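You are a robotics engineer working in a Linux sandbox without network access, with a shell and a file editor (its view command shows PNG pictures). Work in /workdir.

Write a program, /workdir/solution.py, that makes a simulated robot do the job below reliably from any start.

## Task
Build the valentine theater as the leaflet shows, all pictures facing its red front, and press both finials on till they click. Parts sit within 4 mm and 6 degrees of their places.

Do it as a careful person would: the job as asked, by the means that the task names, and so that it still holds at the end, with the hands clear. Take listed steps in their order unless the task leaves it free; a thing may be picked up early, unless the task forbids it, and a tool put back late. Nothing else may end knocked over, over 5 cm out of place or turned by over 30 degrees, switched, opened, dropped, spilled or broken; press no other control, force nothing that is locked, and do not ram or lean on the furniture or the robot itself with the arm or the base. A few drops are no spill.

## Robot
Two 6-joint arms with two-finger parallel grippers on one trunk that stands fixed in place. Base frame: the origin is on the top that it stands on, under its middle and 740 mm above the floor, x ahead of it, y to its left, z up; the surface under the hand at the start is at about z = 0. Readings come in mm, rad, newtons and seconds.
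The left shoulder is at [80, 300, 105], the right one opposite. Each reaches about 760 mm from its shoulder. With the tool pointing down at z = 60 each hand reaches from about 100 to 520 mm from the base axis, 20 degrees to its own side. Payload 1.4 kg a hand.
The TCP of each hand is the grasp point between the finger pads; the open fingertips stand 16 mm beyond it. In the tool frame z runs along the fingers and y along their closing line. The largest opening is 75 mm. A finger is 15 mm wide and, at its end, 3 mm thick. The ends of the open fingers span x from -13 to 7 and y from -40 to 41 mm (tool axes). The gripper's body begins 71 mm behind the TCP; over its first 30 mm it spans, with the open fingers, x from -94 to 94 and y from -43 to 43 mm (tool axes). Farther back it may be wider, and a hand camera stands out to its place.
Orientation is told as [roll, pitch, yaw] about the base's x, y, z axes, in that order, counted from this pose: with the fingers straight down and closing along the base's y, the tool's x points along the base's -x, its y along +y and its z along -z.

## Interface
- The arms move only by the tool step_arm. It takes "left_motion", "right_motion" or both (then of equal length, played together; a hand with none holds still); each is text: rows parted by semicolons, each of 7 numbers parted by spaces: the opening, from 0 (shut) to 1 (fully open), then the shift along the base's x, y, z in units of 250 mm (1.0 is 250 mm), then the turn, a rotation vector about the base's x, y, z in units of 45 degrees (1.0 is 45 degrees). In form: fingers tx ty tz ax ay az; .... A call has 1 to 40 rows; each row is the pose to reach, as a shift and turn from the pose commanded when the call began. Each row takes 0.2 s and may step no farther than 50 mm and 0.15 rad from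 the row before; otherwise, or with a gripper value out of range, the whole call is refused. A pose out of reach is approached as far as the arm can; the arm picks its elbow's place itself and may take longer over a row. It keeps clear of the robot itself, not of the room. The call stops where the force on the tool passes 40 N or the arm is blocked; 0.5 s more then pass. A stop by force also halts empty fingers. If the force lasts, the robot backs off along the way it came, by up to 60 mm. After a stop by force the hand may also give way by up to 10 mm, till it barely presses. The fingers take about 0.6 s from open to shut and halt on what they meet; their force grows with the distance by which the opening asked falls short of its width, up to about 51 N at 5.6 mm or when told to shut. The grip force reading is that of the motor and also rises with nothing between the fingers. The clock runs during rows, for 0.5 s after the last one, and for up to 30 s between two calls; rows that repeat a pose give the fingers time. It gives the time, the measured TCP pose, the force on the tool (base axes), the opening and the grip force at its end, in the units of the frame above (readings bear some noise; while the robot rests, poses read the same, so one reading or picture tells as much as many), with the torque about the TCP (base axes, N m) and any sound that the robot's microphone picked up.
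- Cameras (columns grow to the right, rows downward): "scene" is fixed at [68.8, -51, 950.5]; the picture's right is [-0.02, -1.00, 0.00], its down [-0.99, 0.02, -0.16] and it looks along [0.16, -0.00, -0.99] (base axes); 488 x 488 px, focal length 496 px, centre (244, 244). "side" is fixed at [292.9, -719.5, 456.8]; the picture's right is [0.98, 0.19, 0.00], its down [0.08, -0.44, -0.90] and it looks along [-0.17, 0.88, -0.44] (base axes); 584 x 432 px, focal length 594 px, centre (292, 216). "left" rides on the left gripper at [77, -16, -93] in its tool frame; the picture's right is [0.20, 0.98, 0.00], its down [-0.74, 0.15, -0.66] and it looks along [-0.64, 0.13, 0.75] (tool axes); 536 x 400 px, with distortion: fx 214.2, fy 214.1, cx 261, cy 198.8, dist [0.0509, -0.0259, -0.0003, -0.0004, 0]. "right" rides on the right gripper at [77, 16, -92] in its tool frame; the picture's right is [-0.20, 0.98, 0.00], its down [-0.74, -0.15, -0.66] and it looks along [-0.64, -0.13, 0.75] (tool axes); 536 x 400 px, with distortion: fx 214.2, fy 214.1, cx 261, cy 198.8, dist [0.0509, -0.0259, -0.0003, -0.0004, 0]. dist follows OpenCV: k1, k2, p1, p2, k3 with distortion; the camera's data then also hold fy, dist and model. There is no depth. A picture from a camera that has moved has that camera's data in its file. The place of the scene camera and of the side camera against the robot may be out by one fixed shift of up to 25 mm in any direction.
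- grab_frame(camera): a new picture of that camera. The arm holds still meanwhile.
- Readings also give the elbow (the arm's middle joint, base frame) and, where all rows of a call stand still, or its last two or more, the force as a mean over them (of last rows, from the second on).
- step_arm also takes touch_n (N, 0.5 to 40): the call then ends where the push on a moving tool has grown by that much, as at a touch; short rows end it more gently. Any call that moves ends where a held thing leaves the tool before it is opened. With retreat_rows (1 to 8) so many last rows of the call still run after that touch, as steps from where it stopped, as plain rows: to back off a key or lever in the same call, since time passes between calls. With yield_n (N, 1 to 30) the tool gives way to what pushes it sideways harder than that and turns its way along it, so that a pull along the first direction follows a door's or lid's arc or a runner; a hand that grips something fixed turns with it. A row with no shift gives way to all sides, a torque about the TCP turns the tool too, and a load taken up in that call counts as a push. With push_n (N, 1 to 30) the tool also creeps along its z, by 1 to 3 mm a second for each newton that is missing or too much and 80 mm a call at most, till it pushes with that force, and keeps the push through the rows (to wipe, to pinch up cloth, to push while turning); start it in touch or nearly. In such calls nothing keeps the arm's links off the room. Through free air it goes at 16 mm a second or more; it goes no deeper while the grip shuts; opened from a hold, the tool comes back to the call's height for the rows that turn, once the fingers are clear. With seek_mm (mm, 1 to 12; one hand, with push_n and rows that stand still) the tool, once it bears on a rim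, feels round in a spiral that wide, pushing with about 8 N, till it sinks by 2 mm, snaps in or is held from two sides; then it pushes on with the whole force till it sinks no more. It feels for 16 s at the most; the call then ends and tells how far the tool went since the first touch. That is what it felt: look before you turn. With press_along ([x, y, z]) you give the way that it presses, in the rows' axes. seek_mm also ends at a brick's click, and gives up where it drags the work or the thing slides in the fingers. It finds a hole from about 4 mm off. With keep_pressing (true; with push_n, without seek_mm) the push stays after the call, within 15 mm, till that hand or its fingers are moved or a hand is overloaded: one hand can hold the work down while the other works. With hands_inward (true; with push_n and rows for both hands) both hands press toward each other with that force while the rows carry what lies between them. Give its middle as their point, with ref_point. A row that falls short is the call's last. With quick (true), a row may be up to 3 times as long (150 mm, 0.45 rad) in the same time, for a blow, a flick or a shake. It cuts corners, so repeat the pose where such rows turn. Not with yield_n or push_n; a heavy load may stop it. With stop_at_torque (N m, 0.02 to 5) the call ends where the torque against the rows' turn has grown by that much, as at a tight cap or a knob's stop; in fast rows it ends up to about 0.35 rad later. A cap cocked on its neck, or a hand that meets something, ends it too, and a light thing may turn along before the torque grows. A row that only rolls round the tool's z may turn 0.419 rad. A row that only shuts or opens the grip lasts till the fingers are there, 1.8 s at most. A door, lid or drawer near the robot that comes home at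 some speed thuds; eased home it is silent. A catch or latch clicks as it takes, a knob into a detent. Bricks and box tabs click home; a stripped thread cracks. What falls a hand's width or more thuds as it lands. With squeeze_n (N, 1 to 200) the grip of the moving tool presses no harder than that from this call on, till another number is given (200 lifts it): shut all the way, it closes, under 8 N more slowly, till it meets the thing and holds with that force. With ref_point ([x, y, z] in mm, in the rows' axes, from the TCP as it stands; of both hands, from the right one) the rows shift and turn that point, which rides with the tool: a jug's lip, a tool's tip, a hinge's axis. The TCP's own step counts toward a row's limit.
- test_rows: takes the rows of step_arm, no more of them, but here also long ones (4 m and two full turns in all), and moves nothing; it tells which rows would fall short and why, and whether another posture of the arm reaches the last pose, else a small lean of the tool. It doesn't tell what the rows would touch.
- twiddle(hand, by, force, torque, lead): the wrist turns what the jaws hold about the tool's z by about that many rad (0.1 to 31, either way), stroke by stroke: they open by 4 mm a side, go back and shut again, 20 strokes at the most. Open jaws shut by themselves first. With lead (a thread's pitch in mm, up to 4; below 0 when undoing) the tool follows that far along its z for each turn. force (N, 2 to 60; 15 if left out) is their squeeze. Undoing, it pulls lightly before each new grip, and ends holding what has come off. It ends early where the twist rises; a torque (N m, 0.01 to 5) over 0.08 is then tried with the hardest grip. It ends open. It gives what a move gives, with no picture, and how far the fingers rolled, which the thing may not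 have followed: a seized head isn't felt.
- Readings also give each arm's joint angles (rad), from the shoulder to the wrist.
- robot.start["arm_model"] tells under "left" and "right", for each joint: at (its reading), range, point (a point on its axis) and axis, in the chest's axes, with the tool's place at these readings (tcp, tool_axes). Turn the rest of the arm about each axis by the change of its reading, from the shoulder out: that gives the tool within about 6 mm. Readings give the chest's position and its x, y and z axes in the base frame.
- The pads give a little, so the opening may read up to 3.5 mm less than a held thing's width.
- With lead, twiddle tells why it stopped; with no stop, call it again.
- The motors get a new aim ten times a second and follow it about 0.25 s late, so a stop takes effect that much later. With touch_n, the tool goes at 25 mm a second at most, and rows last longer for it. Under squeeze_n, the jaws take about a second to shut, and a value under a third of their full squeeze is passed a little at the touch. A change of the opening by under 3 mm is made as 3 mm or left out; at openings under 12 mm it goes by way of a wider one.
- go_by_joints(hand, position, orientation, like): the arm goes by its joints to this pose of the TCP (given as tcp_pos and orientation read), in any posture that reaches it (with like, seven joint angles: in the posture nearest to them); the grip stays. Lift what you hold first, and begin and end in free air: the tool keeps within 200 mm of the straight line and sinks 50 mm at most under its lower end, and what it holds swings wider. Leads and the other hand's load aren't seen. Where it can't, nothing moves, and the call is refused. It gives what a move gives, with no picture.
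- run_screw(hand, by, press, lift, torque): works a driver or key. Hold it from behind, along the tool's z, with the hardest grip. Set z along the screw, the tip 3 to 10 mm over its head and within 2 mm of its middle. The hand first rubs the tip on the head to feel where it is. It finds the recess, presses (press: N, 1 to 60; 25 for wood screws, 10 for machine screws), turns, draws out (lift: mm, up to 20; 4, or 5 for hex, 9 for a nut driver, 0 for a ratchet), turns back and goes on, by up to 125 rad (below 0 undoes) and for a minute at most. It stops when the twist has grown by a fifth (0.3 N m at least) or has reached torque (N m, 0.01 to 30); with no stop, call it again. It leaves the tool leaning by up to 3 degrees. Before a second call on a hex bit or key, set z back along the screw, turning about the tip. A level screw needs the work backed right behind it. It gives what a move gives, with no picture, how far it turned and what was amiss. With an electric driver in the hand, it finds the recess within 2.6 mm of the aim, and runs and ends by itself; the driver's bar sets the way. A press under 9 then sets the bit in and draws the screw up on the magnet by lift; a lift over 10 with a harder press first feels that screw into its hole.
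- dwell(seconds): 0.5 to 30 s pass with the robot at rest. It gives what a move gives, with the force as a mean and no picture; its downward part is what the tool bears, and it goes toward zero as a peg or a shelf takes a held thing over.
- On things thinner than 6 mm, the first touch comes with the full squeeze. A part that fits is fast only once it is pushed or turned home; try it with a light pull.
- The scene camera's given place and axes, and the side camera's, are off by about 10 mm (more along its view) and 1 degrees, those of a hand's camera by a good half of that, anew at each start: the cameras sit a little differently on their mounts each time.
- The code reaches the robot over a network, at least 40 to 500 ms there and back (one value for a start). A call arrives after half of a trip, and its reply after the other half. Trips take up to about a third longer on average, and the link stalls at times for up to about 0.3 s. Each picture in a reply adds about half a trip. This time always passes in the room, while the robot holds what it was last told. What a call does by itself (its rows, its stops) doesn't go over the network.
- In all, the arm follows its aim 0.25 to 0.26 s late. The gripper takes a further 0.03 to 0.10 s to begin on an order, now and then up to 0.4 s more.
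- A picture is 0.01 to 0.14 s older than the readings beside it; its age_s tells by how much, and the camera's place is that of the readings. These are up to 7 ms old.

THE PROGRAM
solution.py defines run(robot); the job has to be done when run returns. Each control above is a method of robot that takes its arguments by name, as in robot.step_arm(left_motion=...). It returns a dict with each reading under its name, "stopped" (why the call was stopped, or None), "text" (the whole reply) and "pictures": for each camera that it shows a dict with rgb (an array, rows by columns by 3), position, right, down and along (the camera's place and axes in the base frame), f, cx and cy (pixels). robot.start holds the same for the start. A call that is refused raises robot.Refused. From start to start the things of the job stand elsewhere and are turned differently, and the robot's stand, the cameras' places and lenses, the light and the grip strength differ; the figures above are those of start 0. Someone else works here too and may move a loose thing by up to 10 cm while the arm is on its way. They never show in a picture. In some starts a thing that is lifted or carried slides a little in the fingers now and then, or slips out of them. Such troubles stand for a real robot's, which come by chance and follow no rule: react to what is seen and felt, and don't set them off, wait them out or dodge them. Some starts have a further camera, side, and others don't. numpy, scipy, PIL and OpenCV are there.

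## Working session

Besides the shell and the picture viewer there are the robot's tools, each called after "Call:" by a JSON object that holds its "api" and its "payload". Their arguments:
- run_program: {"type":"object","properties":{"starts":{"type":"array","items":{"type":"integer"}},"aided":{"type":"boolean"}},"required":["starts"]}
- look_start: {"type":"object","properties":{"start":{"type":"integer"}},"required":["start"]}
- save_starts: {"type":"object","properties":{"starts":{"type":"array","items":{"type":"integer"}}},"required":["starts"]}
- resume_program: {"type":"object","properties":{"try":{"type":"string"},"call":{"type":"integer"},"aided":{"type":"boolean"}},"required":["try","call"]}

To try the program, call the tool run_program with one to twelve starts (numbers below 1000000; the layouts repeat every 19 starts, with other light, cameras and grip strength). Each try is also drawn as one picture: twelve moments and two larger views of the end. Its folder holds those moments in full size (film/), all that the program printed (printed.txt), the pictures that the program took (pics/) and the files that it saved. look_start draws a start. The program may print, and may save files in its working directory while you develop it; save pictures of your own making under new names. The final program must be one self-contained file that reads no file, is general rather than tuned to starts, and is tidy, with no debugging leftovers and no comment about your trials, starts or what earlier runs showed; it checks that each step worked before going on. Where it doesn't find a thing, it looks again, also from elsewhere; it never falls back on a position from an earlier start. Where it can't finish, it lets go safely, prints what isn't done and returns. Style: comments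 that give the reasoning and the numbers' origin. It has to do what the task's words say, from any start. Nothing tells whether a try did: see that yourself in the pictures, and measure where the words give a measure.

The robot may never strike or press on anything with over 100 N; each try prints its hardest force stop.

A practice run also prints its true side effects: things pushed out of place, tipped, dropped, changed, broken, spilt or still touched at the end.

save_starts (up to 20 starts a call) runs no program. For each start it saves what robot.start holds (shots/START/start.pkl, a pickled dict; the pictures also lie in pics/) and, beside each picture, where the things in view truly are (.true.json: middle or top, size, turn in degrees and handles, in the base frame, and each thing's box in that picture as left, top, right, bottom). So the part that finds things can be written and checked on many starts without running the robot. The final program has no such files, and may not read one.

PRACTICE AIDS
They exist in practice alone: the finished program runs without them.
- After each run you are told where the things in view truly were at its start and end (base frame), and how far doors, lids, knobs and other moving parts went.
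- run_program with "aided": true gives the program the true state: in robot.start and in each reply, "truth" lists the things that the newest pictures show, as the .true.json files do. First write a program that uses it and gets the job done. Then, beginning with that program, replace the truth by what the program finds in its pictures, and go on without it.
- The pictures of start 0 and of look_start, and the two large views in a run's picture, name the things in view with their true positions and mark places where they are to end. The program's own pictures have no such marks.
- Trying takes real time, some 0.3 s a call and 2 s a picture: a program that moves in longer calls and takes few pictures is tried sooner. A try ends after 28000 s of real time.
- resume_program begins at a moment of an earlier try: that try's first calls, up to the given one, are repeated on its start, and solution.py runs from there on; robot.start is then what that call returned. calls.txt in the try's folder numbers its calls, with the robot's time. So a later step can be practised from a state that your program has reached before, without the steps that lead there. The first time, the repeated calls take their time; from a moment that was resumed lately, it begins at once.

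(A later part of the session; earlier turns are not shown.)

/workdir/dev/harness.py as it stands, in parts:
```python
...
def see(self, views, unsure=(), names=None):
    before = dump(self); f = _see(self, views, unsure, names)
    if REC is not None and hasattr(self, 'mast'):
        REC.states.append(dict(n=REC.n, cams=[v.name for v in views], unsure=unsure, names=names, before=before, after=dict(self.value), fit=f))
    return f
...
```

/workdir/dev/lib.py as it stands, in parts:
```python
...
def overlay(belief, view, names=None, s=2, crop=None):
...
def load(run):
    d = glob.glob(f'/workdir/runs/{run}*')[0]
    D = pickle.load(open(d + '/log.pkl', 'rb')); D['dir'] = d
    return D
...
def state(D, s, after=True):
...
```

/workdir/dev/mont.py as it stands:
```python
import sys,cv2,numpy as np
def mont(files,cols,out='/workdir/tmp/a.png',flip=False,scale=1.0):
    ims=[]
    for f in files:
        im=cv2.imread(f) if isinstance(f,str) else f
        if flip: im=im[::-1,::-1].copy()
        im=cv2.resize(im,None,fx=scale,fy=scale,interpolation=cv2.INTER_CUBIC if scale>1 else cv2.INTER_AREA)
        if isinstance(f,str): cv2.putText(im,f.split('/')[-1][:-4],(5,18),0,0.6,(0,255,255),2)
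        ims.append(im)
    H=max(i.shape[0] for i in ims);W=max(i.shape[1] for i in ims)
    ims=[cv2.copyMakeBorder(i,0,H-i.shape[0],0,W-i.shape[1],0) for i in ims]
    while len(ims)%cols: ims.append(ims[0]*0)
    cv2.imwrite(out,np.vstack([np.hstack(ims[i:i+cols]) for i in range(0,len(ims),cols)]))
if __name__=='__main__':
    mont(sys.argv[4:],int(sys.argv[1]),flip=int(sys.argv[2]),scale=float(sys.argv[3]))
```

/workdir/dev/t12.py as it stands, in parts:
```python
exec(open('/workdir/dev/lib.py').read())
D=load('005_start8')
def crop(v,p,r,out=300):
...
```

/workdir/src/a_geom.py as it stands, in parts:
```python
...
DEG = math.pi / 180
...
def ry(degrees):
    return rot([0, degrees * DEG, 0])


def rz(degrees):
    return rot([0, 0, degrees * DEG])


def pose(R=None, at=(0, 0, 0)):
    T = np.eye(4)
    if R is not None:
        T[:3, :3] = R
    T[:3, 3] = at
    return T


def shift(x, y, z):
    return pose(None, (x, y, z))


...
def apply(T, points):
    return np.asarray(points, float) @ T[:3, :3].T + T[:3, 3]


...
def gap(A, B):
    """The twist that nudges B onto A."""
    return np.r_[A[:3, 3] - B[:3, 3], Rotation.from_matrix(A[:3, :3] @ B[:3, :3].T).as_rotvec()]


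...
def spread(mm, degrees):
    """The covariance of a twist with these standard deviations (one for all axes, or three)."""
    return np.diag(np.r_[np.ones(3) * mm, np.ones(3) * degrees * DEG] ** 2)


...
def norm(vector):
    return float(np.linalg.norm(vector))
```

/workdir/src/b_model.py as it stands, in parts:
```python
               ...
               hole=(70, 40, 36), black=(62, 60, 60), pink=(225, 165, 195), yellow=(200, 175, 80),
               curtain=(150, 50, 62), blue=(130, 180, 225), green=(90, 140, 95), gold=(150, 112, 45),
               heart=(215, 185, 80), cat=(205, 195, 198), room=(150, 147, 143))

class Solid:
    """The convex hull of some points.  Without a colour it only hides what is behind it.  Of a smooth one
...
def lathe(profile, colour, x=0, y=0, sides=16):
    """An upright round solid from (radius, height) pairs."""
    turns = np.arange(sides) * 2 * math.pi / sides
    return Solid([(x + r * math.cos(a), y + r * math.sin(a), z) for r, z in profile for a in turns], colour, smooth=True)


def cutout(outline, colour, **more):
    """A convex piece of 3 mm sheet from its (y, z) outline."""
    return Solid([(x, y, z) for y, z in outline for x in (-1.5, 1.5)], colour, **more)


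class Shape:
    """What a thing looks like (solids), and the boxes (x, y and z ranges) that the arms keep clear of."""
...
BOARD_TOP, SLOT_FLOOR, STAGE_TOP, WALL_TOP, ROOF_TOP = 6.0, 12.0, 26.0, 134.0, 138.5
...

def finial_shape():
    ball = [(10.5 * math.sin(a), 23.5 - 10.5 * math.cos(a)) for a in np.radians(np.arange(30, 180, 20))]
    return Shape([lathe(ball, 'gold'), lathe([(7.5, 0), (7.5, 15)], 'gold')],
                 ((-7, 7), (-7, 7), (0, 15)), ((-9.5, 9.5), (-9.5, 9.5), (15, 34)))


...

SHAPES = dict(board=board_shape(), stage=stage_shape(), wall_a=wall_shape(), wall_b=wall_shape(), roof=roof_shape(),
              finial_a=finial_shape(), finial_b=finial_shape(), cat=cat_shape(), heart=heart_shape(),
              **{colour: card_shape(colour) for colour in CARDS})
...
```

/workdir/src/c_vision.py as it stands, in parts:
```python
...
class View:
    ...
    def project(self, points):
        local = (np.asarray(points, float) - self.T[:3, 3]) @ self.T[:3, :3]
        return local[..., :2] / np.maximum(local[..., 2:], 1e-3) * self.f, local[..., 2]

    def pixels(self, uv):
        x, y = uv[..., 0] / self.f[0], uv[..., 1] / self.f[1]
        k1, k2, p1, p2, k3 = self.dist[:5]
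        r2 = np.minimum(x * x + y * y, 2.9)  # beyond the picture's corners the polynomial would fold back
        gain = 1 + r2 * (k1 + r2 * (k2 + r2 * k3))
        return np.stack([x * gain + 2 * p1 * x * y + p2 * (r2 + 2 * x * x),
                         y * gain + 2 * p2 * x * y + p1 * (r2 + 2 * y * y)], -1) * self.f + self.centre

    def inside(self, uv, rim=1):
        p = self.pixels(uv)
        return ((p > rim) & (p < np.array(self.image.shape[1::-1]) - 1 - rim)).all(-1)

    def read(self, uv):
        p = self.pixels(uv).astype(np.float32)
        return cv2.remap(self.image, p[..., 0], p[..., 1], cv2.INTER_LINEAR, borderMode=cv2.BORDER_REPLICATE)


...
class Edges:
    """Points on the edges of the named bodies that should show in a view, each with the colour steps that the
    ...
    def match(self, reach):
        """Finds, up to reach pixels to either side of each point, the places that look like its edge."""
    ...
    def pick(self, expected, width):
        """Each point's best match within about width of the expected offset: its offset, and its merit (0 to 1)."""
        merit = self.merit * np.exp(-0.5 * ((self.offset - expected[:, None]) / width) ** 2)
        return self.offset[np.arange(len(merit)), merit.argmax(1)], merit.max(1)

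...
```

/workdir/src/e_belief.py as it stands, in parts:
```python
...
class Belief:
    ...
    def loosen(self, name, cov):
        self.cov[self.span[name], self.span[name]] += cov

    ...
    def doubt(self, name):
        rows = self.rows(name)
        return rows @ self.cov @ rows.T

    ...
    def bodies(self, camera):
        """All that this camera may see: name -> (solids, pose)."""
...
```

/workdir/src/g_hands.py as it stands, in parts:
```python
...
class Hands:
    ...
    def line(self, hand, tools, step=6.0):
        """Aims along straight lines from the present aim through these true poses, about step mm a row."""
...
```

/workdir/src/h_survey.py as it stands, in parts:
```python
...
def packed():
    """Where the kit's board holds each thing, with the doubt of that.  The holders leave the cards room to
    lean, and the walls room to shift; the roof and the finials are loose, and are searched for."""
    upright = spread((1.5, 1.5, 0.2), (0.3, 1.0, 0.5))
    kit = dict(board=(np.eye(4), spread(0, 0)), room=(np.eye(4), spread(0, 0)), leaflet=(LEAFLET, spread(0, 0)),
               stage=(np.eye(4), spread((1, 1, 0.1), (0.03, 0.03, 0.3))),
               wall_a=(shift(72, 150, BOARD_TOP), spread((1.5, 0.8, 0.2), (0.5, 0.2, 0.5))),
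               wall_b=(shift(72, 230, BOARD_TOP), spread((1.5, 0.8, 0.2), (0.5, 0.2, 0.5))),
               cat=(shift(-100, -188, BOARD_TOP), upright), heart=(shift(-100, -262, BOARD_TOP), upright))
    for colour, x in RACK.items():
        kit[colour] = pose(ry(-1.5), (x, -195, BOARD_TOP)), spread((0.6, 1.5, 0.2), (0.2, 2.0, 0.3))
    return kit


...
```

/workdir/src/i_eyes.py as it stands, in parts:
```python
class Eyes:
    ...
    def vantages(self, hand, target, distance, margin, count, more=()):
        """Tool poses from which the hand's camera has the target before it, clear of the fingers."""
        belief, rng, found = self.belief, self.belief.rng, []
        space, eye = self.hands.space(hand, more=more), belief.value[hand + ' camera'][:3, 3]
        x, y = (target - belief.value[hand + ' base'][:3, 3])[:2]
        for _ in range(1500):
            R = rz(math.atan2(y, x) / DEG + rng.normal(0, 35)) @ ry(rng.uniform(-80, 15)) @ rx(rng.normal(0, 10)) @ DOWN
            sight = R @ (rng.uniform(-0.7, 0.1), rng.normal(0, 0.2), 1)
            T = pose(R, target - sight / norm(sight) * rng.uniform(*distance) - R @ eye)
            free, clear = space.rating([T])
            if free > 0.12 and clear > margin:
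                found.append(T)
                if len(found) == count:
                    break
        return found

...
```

View /workdir/tmp/a.png

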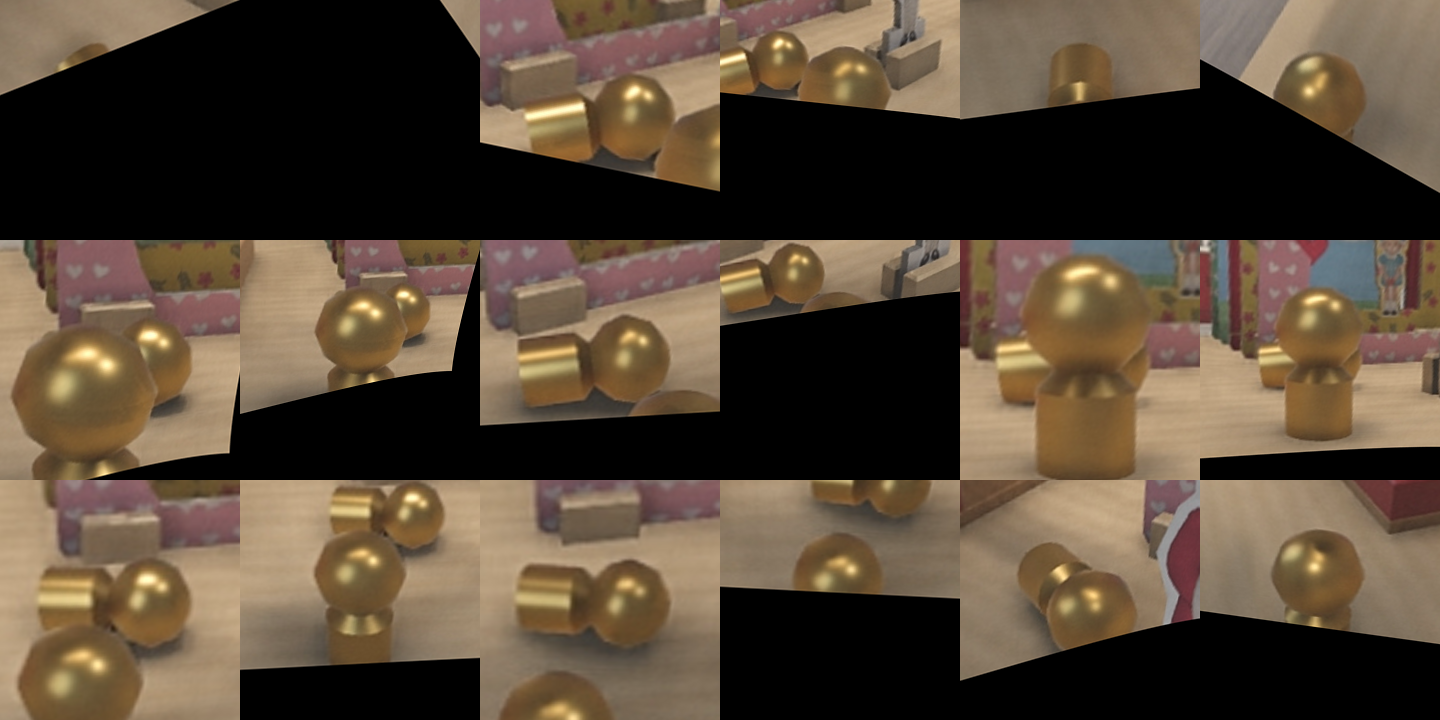

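```bash
cd /workdir && sed -i 's/sight = R @ (rng.uniform(-0.7, 0.1), rng.normal(0, 0.2), 1)/sight = R @ (rng.uniform(-0.9, -0.3), rng.normal(0, 0.2), 1)/' src/i_eyes.py && cat > dev/t13.py <<'E'
exec(open('/workdir/dev/lib.py').read())
D=load('005_start8')
def flat(v,T,ys,zs,k=6,dx=-1.5):
    Y,Z=np.meshgrid(np.arange(ys[1],ys[0],-1/k),np.arange(zs[1],zs[0],-1/k))
    P=apply(T,np.stack([Y*0+dx,Y,Z],-1))
    im=np.clip(cv2.remap(v.image,*np.moveaxis(v.pixels(v.project(P)[0]).astype(np.float32),-1,0),cv2.INTER_CUBIC)[:,:,::-1]*128,0,255).astype(np.uint8)
    return im
ims=[]
for s in D['states']:
    if s['n']<21: continue
    b,(v,)=state(D,s)
    for name,ys,zs in (('cat',(-22,22),(-2,80)),('heart',(-30,30),(-2,64))):
        T=b.pose(name); c=apply(T,[[0,0,5],[0,0,zs[1]-8]]); uv,z=v.project(c); d=c[0]-v.T[:3,3]
        if v.inside(uv).all() and z.min()>0 and abs(d[0])/norm(d)>0.45 and norm(d)<230:
            im=flat(v,T,ys,zs,5,-1.5*np.sign(d[0])); cv2.putText(im,'%d %d'%(s['n'],d[0]),(3,14),0,0.5,(0,255,255),1)
            for y in range(-20,21,10): cv2.line(im,((ys[1]-y)*5,im.shape[0]-8),((ys[1]-y)*5,im.shape[0]),(0,0,255))
            for zz in range(0,80,10): cv2.line(im,(0,(zs[1]-zz)*5),(8,(zs[1]-zz)*5),(0,0,255))
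            ims.append(im)
print(len(ims)); mont(ims[:10],5)
E
python3 dev/t13.py
```

```text
10
```

View /workdir/tmp/a.png

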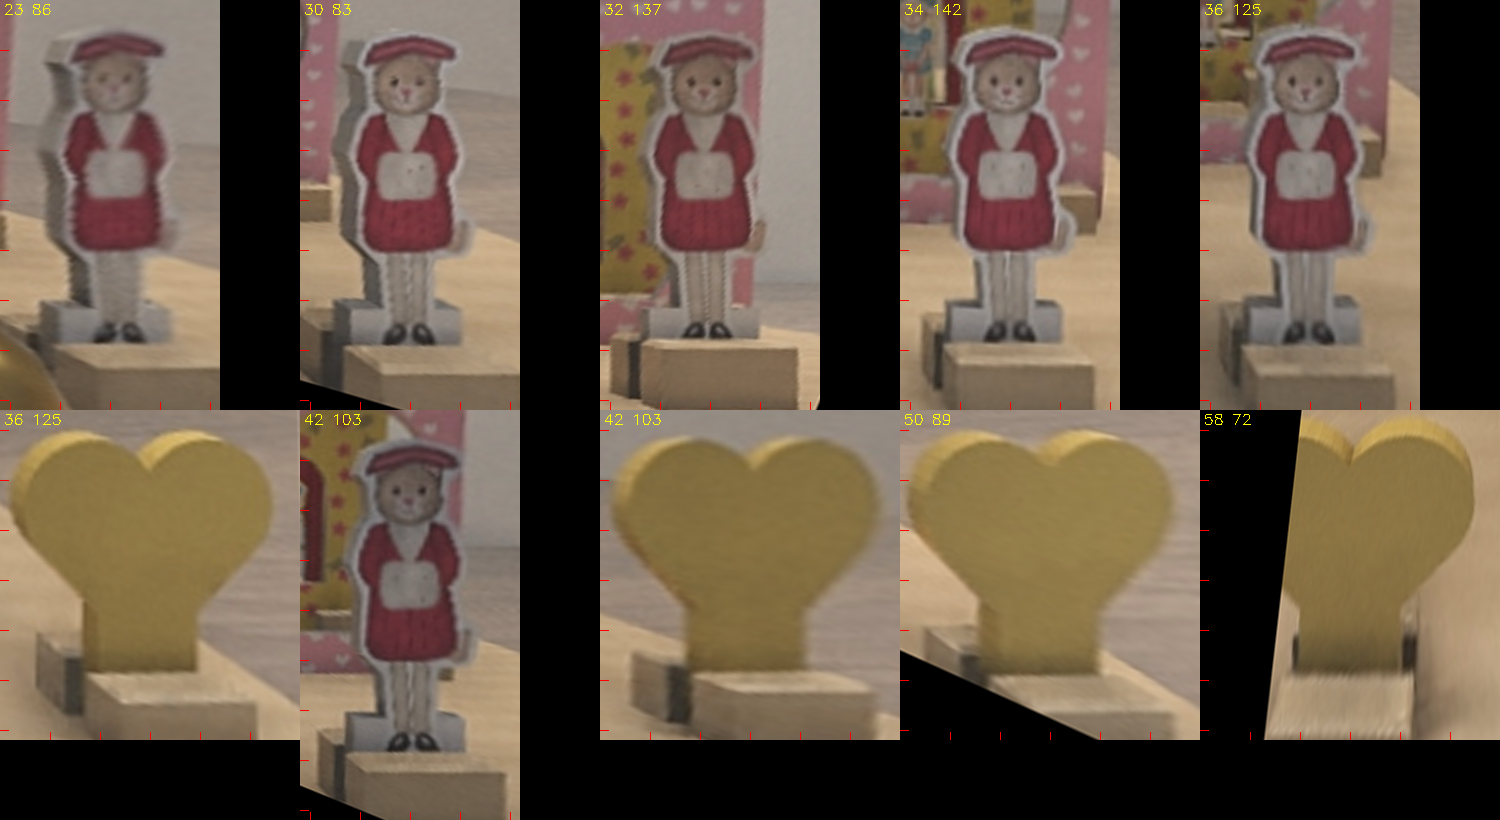

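```bash
cd /workdir && cat > dev/t14.py <<'E'
exec(open('/workdir/dev/t13.py').read().split('ims=[]')[0])
out=[]
for name,ys,zs,ns,y0 in (('cat',(-18,18),(8,80),(32,34,36,42),-188),('heart',(-30,30),(4,62),(36,42,50,58),-262)):
    acc=[]
    for s in D['states']:
        if s['n'] in ns:
            b,(v,)=state(D,s); print(name,s['n'],b.pose(name)[:3,3],Rotation.from_matrix(b.pose(name)[:3,:3]).as_rotvec()/DEG)
            acc.append(flat(v,shift(-100,y0,6),ys,zs,12,-1.5).astype(float))
    im=np.clip(np.median(acc,0)*1.4,0,255).astype(np.uint8); g=im.copy()
    for y in range(-25,26,5): cv2.line(g,((ys[1]-y)*12,0),((ys[1]-y)*12,2000),(255,255,0)); cv2.putText(im,str(y),((ys[1]-y)*12-8,12),0,0.4,(0,255,255))
    for z in range(10,80,5): cv2.line(g,(0,(zs[1]-z)*12),(2000,(zs[1]-z)*12),(255,255,0)); cv2.putText(im,str(z),(0,(zs[1]-z)*12+4),0,0.4,(0,255,255))
    out.append(cv2.addWeighted(im,0.8,g,0.2,0))
mont(out,2)
E
python3 dev/t14.py
```

```text
cat 32 [ -99.9  -187.82    6.32] [0.11 0.03 0.21]
cat 34 [ -99.93 -187.77    6.34] [0.09 0.06 0.28]
cat 36 [ -99.92 -187.73    6.33] [0.17 0.05 0.26]
cat 42 [ -99.92 -187.7     6.33] [0.21 0.07 0.27]
heart 36 [-100.16 -262.26    6.14] [ 0.24  0.3  -0.35]
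heart 42 [-100.02 -262.3     6.15] [ 0.23  0.21 -0.32]
heart 50 [ -99.97 -262.36    6.17] [ 0.18  0.17 -0.33]
heart 58 [ -99.94 -262.29    6.25] [ 0.04  0.   -0.22]
```

View /workdir/tmp/a.png

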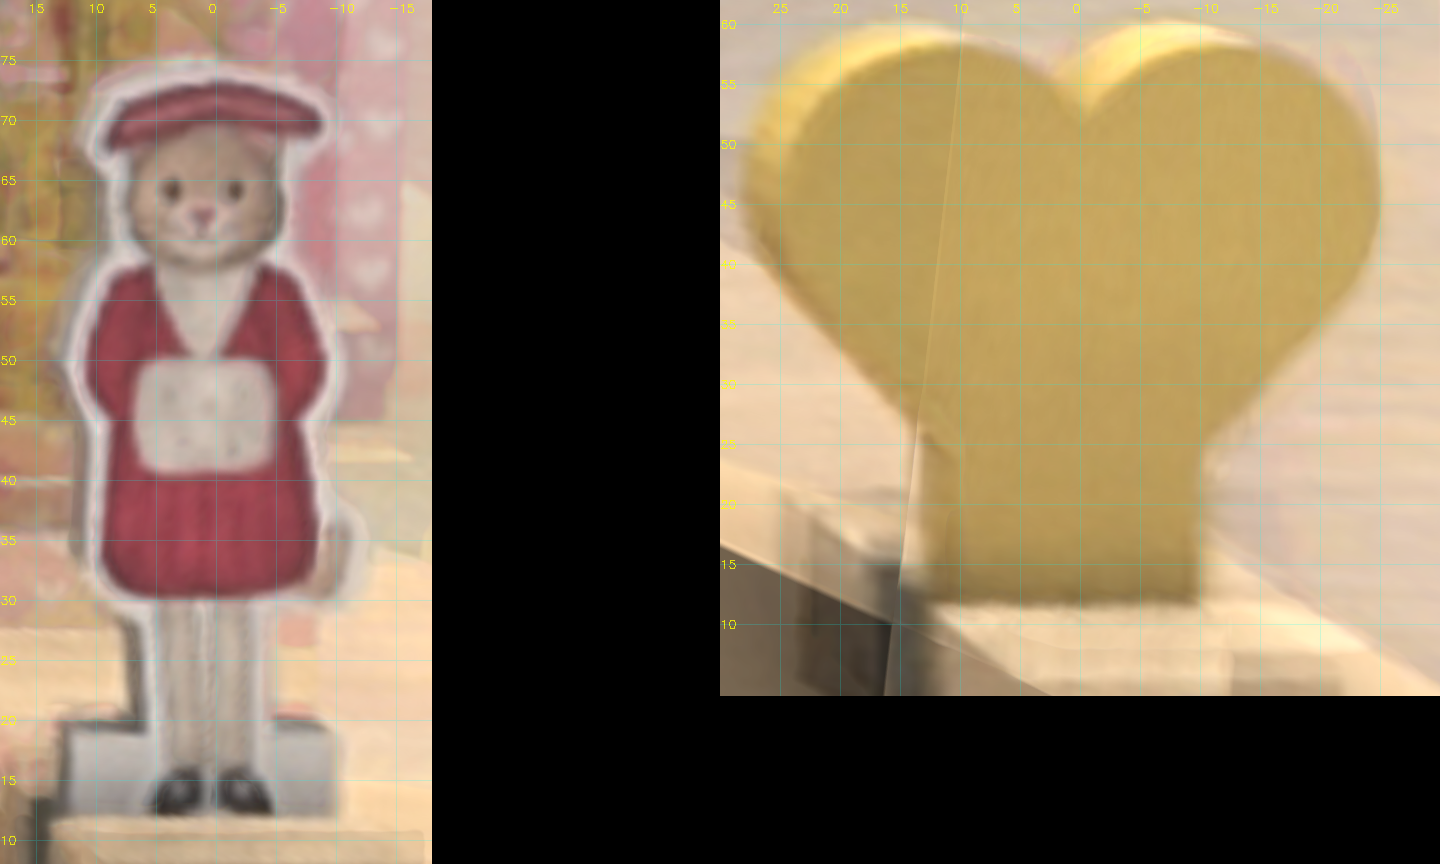

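```bash
cd /workdir && python3 - <<'E'
p='/workdir/src/b_model.py'; s=open(p).read()
a=s.index("def finial_shape():"); b=s.index("SHAPES = dict(")
s=s[:a]+'''def finial_shape(r=8.0, h=13.0, neck=(5.2, 16.0), ball=(10.0, 24.0)):
    round_ = [(ball[0] * math.sin(a), ball[1] - ball[0] * math.cos(a)) for a in np.radians(np.arange(30, 180, 20))]
    return Shape([lathe(round_, 'gold'), lathe([(r, 0), (r, h), neck], 'gold')],
                 ((-7, 7), (-7, 7), (0, 15)), ((-9.5, 9.5), (-9.5, 9.5), (15, 34)))


def cat_shape():
    def mirrored(*half):
        return [(s * y, z) for y, z in half for s in (-1, 1)]

    sheet = (mirrored((11, 0), (11, 18.9)), mirrored((4.9, 18.9), (4.9, 29)), mirrored((7, 29), (10, 32), (9.2, 45)),
             mirrored((9.2, 45), (11.4, 49.5), (8.3, 58)), mirrored((7.4, 58), (7.4, 67)),
             [(9.6, 66.5), (9, 71.5), (2, 74.5), (-6, 74), (-11.2, 70), (-9.5, 67)], [(-8, 29), (-12, 30), (-13.3, 36), (-9, 38)])
    printed = ((mirrored((6.5, 30.2), (8.9, 33), (8, 45)), 'dress'), (mirrored((8, 45), (10.1, 49.3), (7.3, 56.5), (4.5, 58)), 'dress'),
               (mirrored((5.9, 40.7), (5.9, 50.2)), 'cat'), (mirrored((1.3, 50.2), (4.2, 58.1)), 'cat'),
               ([(8.3, 67.8), (7, 71.5), (1, 73.2), (-5.5, 72.6), (-9.7, 70), (-9, 68.8)], 'dress'))
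    return Shape([cutout(piece, 'cut', xn='cat', xp='cat') for piece in sheet]
                 + [cutout(piece, colour, (-1.52 - 0.01 * k, -1.5)) for k, (piece, colour) in enumerate(printed)],
                 ((-1.5, 1.5), (-11.4, 11.4), (0, 75)))


def heart_shape():
    lobe = [(11.7 + 13.1 * math.cos(a), 45.2 + 13.1 * math.sin(a)) for a in np.radians(np.linspace(-43, 150, 10))] + [(0, 14)]
    return Shape([cutout([(-10, 0), (10, 0), (10, 25), (-10, 25)], 'heart')]
                 + [cutout([(s * y, z) for y, z in lobe], 'heart') for s in (-1, 1)],
                 ((-1.5, 1.5), (-10, 10), (0, 26)), ((-1.5, 1.5), (-25, 25), (26, 58.5)))


'''+s[b:]
s=s.replace('''def cutout(outline, colour, **more):
    """A convex piece of 3 mm sheet from its (y, z) outline."""
    return Solid([(x, y, z) for y, z in outline for x in (-1.5, 1.5)], colour, **more)''','''def cutout(outline, colour, xs=(-1.5, 1.5), **more):
    """A convex piece of sheet, or of the print on it, from its (y, z) outline."""
    return Solid([(x, y, z) for y, z in outline for x in xs], colour, **more)''')
s=s.replace("heart=(215, 185, 80), cat=(205, 195, 198),","heart=(205, 175, 85), cat=(225, 218, 218), cut=(160, 152, 148), dress=(165, 62, 75),")
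s=s.replace("gold=(150, 112, 45)","gold=(165, 122, 55)")
open(p,'w').write(s)
p='/workdir/src/h_survey.py'; s=open(p).read()
s=s.replace("cat=(shift(-100, -188, BOARD_TOP), upright)","cat=(shift(-100, -187.1, BOARD_TOP), upright)")
open(p,'w').write(s)
E
cat > dev/t15.py <<'E'
exec(open('/workdir/dev/lib.py').read())
from scipy.optimize import minimize
D=load('005_start8')
S=[state(D,s) for s in D['states'] if 21<=s['n']<=74]
def lying(x,y,yaw): return pose(rz(yaw)@ry(84),(x,y,6+7.9))
def cost(p,show=False):
    SHAPES['finial_a']=SHAPES['finial_b']=finial_shape(p[0],p[1],(p[2],p[3]),(p[4],p[5]))
    tot=[];ims=[]
    for b,(v,) in S:
        b.value['cat']=shift(-100,-187.1,6)
        b.value['finial_a']=shift(p[6],p[7],6); b.value['finial_b']=pose(rz(p[10])@ry(p[11]),(p[8],p[9],6+p[0]))
        uv,z=v.project(np.array([(-127,-125,20),(-73,-142,16.)]))
        if not (v.inside(uv,10)&(z>0)&(z<200)).any(): continue
        E=Edges(v,b.bodies(v.name),['finial_a','finial_b'],3.0)
        if not len(E.uv): continue
        E.match(3); d,m=E.pick(np.zeros(len(E.uv)),2.0); tot+=list(m*np.exp(-0.5*(d/0.8)**2))
        if show: ims.append(cv2.resize(overlay(b,v,['finial_a','finial_b','cat','heart'],3,((-100,-150,25),75)),(360,360)))
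    if show: mont(ims[:12],4)
    return -np.mean(tot)
p=np.array([8,13,5.2,16,10,24,-127,-125,-70,-125,-100,84.])
best=min(((cost(np.r_[p[:8],-73-17*np.cos(a*DEG),-142-17*np.sin(a*DEG),a,84]),a) for a in range(-150,-90,5)))
a=best[1]; p[8:11]=-73-17*np.cos(a*DEG),-142-17*np.sin(a*DEG),a; print(best)
c=cost(p)
for step in (0.6,0.3,0.15):
    for i in range(12):
        for sg in (1,-1):
            while True:
                q=p.copy(); q[i]+=sg*step*(3 if i>9 else 1); k=cost(q)
                if k<c-1e-4: c,p=k,q
                else: break
    print(c,p)
cost(p,True)
E
time python3 dev/t15.py
```

```text
(np.float64(-0.3282677775695458), -115)
-0.3464595212122794 [   8.     12.4     5.2    17.2    10.     24.   -127.   -125.    -66.42 -125.99 -113.2    84.  ]
-0.36133153036431487 [   8.     12.7     5.5    17.2    10.     24.3  -127.   -124.7   -66.42 -125.69 -114.1    84.  ]
-0.379196035972825 [   8.     12.85    5.35   17.35    9.85   24.6  -127.   -124.85  -66.12 -125.69 -114.1    84.45]
real	0m17.572s
user	0m17.755s
sys	0m0.108s
```

View /workdir/tmp/a.png

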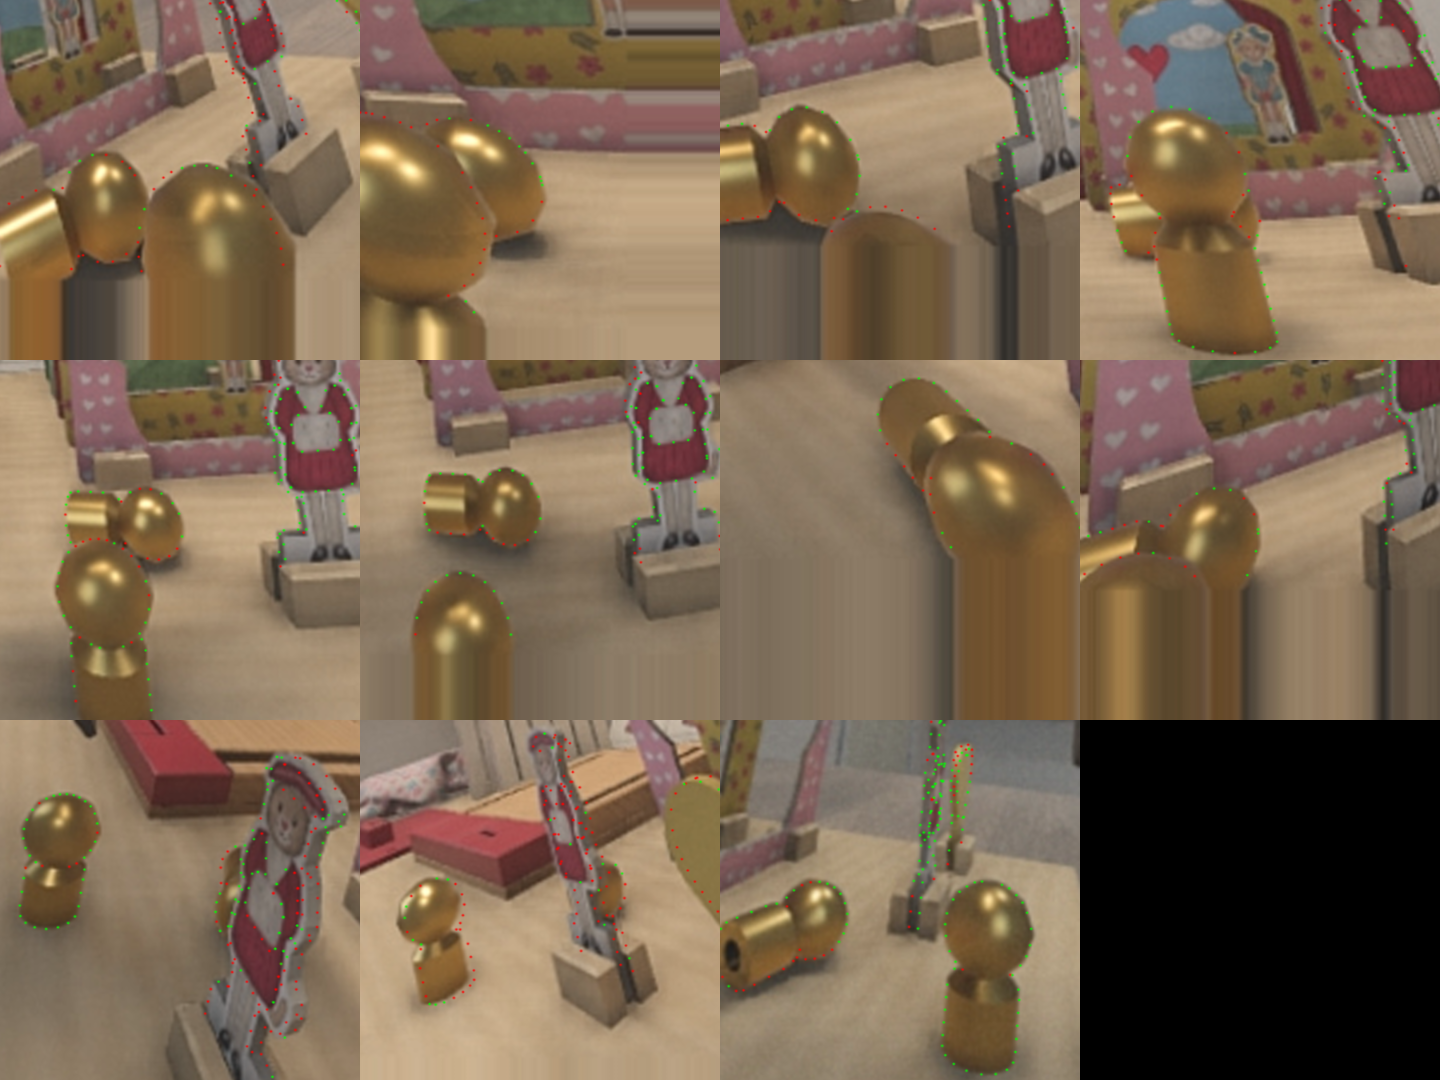

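```bash
cd /workdir && sed -i 's/def finial_shape(r=8.0, h=13.0, neck=(5.2, 16.0), ball=(10.0, 24.0)):/def finial_shape(r=8.0, h=13.0, neck=(5.3, 17.0), ball=(9.95, 24.4)):/' src/b_model.py && cat > dev/t16.py <<'E'
exec(open('/workdir/dev/lib.py').read())
D=load('005_start8')
for s in D['states']:
    if s['n']<21: continue
    b,(v,)=state(D,s,False); h=v.name.split()[0]
    b.value['cat']=shift(-100,-187.1,6)
    T0=b.pose(v.name); sd=np.sqrt(np.diag(b.doubt(v.name)))
    b.loosen(h+' slack',spread(3,1))
    f=b.see([v]); e=gap(b.pose(v.name),T0)
    print(s['n'],h,'%.2f %.2f'%(s['fit'][v.name][0],f[v.name][0]),e[:3],e[3:]/DEG,'sd',sd[:3],sd[3:]/DEG,b.angles[h], 'cat %.2f heart %.2f'%(f['cat'][0],f['heart'][0]))
E
python3 dev/t16.py
```

```text
21 right 0.72 0.71 [ 0.59 -0.24 -0.91] [0.23 0.02 0.07] sd [0.78 0.75 0.76] [0.15 0.16 0.15] [ 0.66 -0.1   2.03  0.77  0.06 -0.48] cat 0.00 heart 0.00
23 right 0.53 0.58 [1.38 0.29 0.02] [ 0.29 -0.09 -0.  ] sd [0.79 0.8  0.77] [0.18 0.18 0.16] [ 1.11 -0.24  2.3   1.31  1.11  1.83] cat 0.65 heart 0.53
26 right 0.66 0.66 [-0.05 -0.73 -0.07] [ 0.1   0.05 -0.09] sd [0.79 0.72 0.78] [0.16 0.17 0.14] [ 0.49 -0.23  2.21  0.8  -0.53 -0.98] cat 0.00 heart 0.00
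28 right 0.68 0.68 [0.11 0.16 0.47] [0.03 0.02 0.08] sd [0.69 0.75 0.81] [0.15 0.15 0.16] [ 1.01 -0.71  2.7   0.18  0.48  0.16] cat 0.00 heart 0.00
30 right 0.55 0.62 [ 0.29 -0.37 -0.25] [-0.22 -0.07 -0.05] sd [0.67 0.72 0.73] [0.15 0.15 0.14] [ 0.94 -0.42  2.4   0.68  0.92  0.85] cat 0.64 heart 0.50
32 right 0.62 0.64 [ 0.49 -0.54 -0.04] [ 0.01 -0.08 -0.1 ] sd [0.69 0.76 0.74] [0.15 0.15 0.14] [ 1.44 -0.6   2.69  0.46  1.22  0.82] cat 0.57 heart 0.00
34 right 0.67 0.70 [-0.2   0.09 -0.28] [-0.06 -0.09  0.03] sd [0.63 0.73 0.74] [0.14 0.14 0.14] [ 1.01 -0.68  2.47  0.71  0.63  0.57] cat 0.58 heart 0.59
36 right 0.66 0.69 [ 0.21 -0.27 -0.21] [-0.02 -0.05 -0.05] sd [0.56 0.63 0.63] [0.12 0.13 0.12] [ 0.83 -0.62  2.36  0.8   0.54  0.56] cat 0.61 heart 0.63
38 right 0.69 0.68 [-0.18 -0.87 -0.09] [ 0.08 -0.1  -0.28] sd [0.71 0.68 0.74] [0.15 0.15 0.14] [ 0.46 -0.56  2.5   0.54 -0.56 -0.69] cat 0.38 heart 0.00
40 right 0.57 0.61 [ 0.3  -0.92 -0.4 ] [-0.13  0.01 -0.16] sd [0.69 0.72 0.71] [0.15 0.15 0.14] [ 0.81 -0.48  2.23  1.2   0.92  1.01] cat 0.61 heart 0.57
42 right 0.52 0.58 [ 0.01 -0.12 -0.63] [-0.13 -0.27  0.3 ] sd [0.67 0.68 0.69] [0.14 0.14 0.14] [ 1.   -0.47  2.45  1.21  1.09  1.52] cat 0.57 heart 0.57
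45 right 0.61 0.65 [-0.21  0.56 -0.15] [ 0.22 -0.09 -0.09] sd [0.73 0.77 0.77] [0.19 0.16 0.14] [-0.33 -0.61  2.43  1.1  -1.11 -1.57] cat 0.61 heart 0.00
48 right 0.65 0.66 [ 0.31 -0.4   0.  ] [-0.07  0.08 -0.06] sd [0.75 0.71 0.71] [0.17 0.15 0.14] [ 0.24 -0.26  2.    1.38  0.54  1.01] cat 0.53 heart 0.33
50 right 0.49 0.57 [ 0.16 -0.53 -0.82] [-0.15 -0.23 -0.01] sd [0.66 0.69 0.7 ] [0.14 0.14 0.13] [ 0.79 -0.58  2.34  1.07  0.97  1.08] cat 0.56 heart 0.52
52 right 0.65 0.69 [-0.74  0.15 -0.58] [ 0.01 -0.2  -0.12] sd [0.69 0.66 0.71] [0.14 0.14 0.14] [ 0.46 -0.72  2.53  0.7  -0.25 -0.91] cat 0.59 heart 0.00
54 right 0.47 0.50 [ 0.4   0.92 -0.09] [-0.17 -0.1  -0.07] sd [0.72 0.84 0.77] [0.18 0.15 0.14] [-0.87 -0.4   2.51  0.55 -1.12 -0.96] cat 0.61 heart 0.32
56 right 0.50 0.50 [-0.13 -0.88 -0.53] [-0.08 -0.14  0.02] sd [0.71 0.71 0.7 ] [0.16 0.15 0.14] [-0.26 -0.49  2.49  0.52  0.24  0.12] cat 0.00 heart 0.37
58 right 0.66 0.65 [-0.21  0.14 -0.41] [-0.16  0.13  0.02] sd [0.75 0.78 0.68] [0.17 0.15 0.14] [-0.91 -0.14  2.29  0.95 -0.29  0.15] cat 0.00 heart 0.55
61 right 0.52 0.54 [ 0.58 -0.28 -0.35] [-0.23 -0.33 -0.26] sd [0.68 0.7  0.71] [0.15 0.14 0.14] [-0.61 -0.25  2.28  1.38 -1.   -1.78] cat 0.53 heart 0.43
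63 right 0.74 0.74 [ 0.13 -0.14  0.24] [-0.09 -0.01  0.01] sd [0.7  0.71 0.72] [0.14 0.14 0.14] [ 0.05  0.35  1.27  1.22 -0.44 -0.56] cat 0.00 heart 0.00
65 right 0.73 0.73 [ 0.25  0.14 -0.31] [-0.02 -0.   -0.06] sd [0.65 0.72 0.71] [0.14 0.14 0.13] [-0.38 -0.    1.77  0.75 -0.75 -0.56] cat 0.00 heart 0.00
68 left 0.40 0.47 [-1.34  0.4  -0.85] [-0.02 -0.14 -0.1 ] sd [1.1  1.09 0.91] [0.19 0.19 0.19] [-1.19  0.3   2.07 -0.55  0.36  0.1 ] cat 0.59 heart 0.31
70 left 0.52 0.52 [ 0.26  0.03 -0.19] [ 0.01 -0.01 -0.12] sd [0.77 0.69 0.75] [0.15 0.15 0.15] [-1.17  0.34  1.85 -0.05  0.23  0.18] cat 0.50 heart 0.28
72 left 0.62 0.65 [0.91 0.83 0.04] [-0.14 -0.02  0.04] sd [0.75 0.69 0.77] [0.15 0.15 0.14] [-1.23  0.41  1.45  0.3   0.01 -0.23] cat 0.64 heart 0.60
74 left 0.41 0.42 [-0.98 -0.05 -0.16] [-0.11 -0.02  0.09] sd [0.77 0.66 0.77] [0.15 0.15 0.14] [-1.19  0.59  1.4   0.22  0.36  0.48] cat 0.27 heart 0.36
76 left 0.36 0.37 [ 1.03  0.72 -0.85] [-0.04  0.07  0.23] sd [0.7  0.73 0.76] [0.14 0.15 0.14] [-0.8   0.58  1.37  0.05  0.34  0.08] cat 0.00 heart 0.00
78 left 0.63 0.62 [-0.25 -0.63  0.84] [-0.03  0.06 -0.  ] sd [0.7  0.7  0.75] [0.14 0.14 0.14] [-1.12  0.68  1.09  0.34 -0.23 -0.27] cat 0.00 heart 0.00
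```

```bash
cd /workdir && cat > dev/show.py <<'E'
exec(open('/workdir/dev/lib.py').read())
# show.py run scale cols n1 n2 ... : overlays of the states whose call number is n
D=load(sys.argv[1]); ims=[]
for n in map(int,sys.argv[4:]):
    s=[s for s in D['states'] if s['n']==n][-1]
    b,vs=state(D,s)
    for v in vs:
        if v.name.startswith('s') and not os.environ.get('SC'): continue
        im=overlay(b,v,s=float(sys.argv[2])); cv2.putText(im,'%d %s %.2f'%(n,v.name,s['fit'][v.name][0]),(3,16),0,0.6,(0,255,255),2); ims.append(im)
mont(ims,int(sys.argv[3]))
E
python3 dev/show.py 005_start8 1.4 2 76 78 63 74
```

```text
(no output)
```

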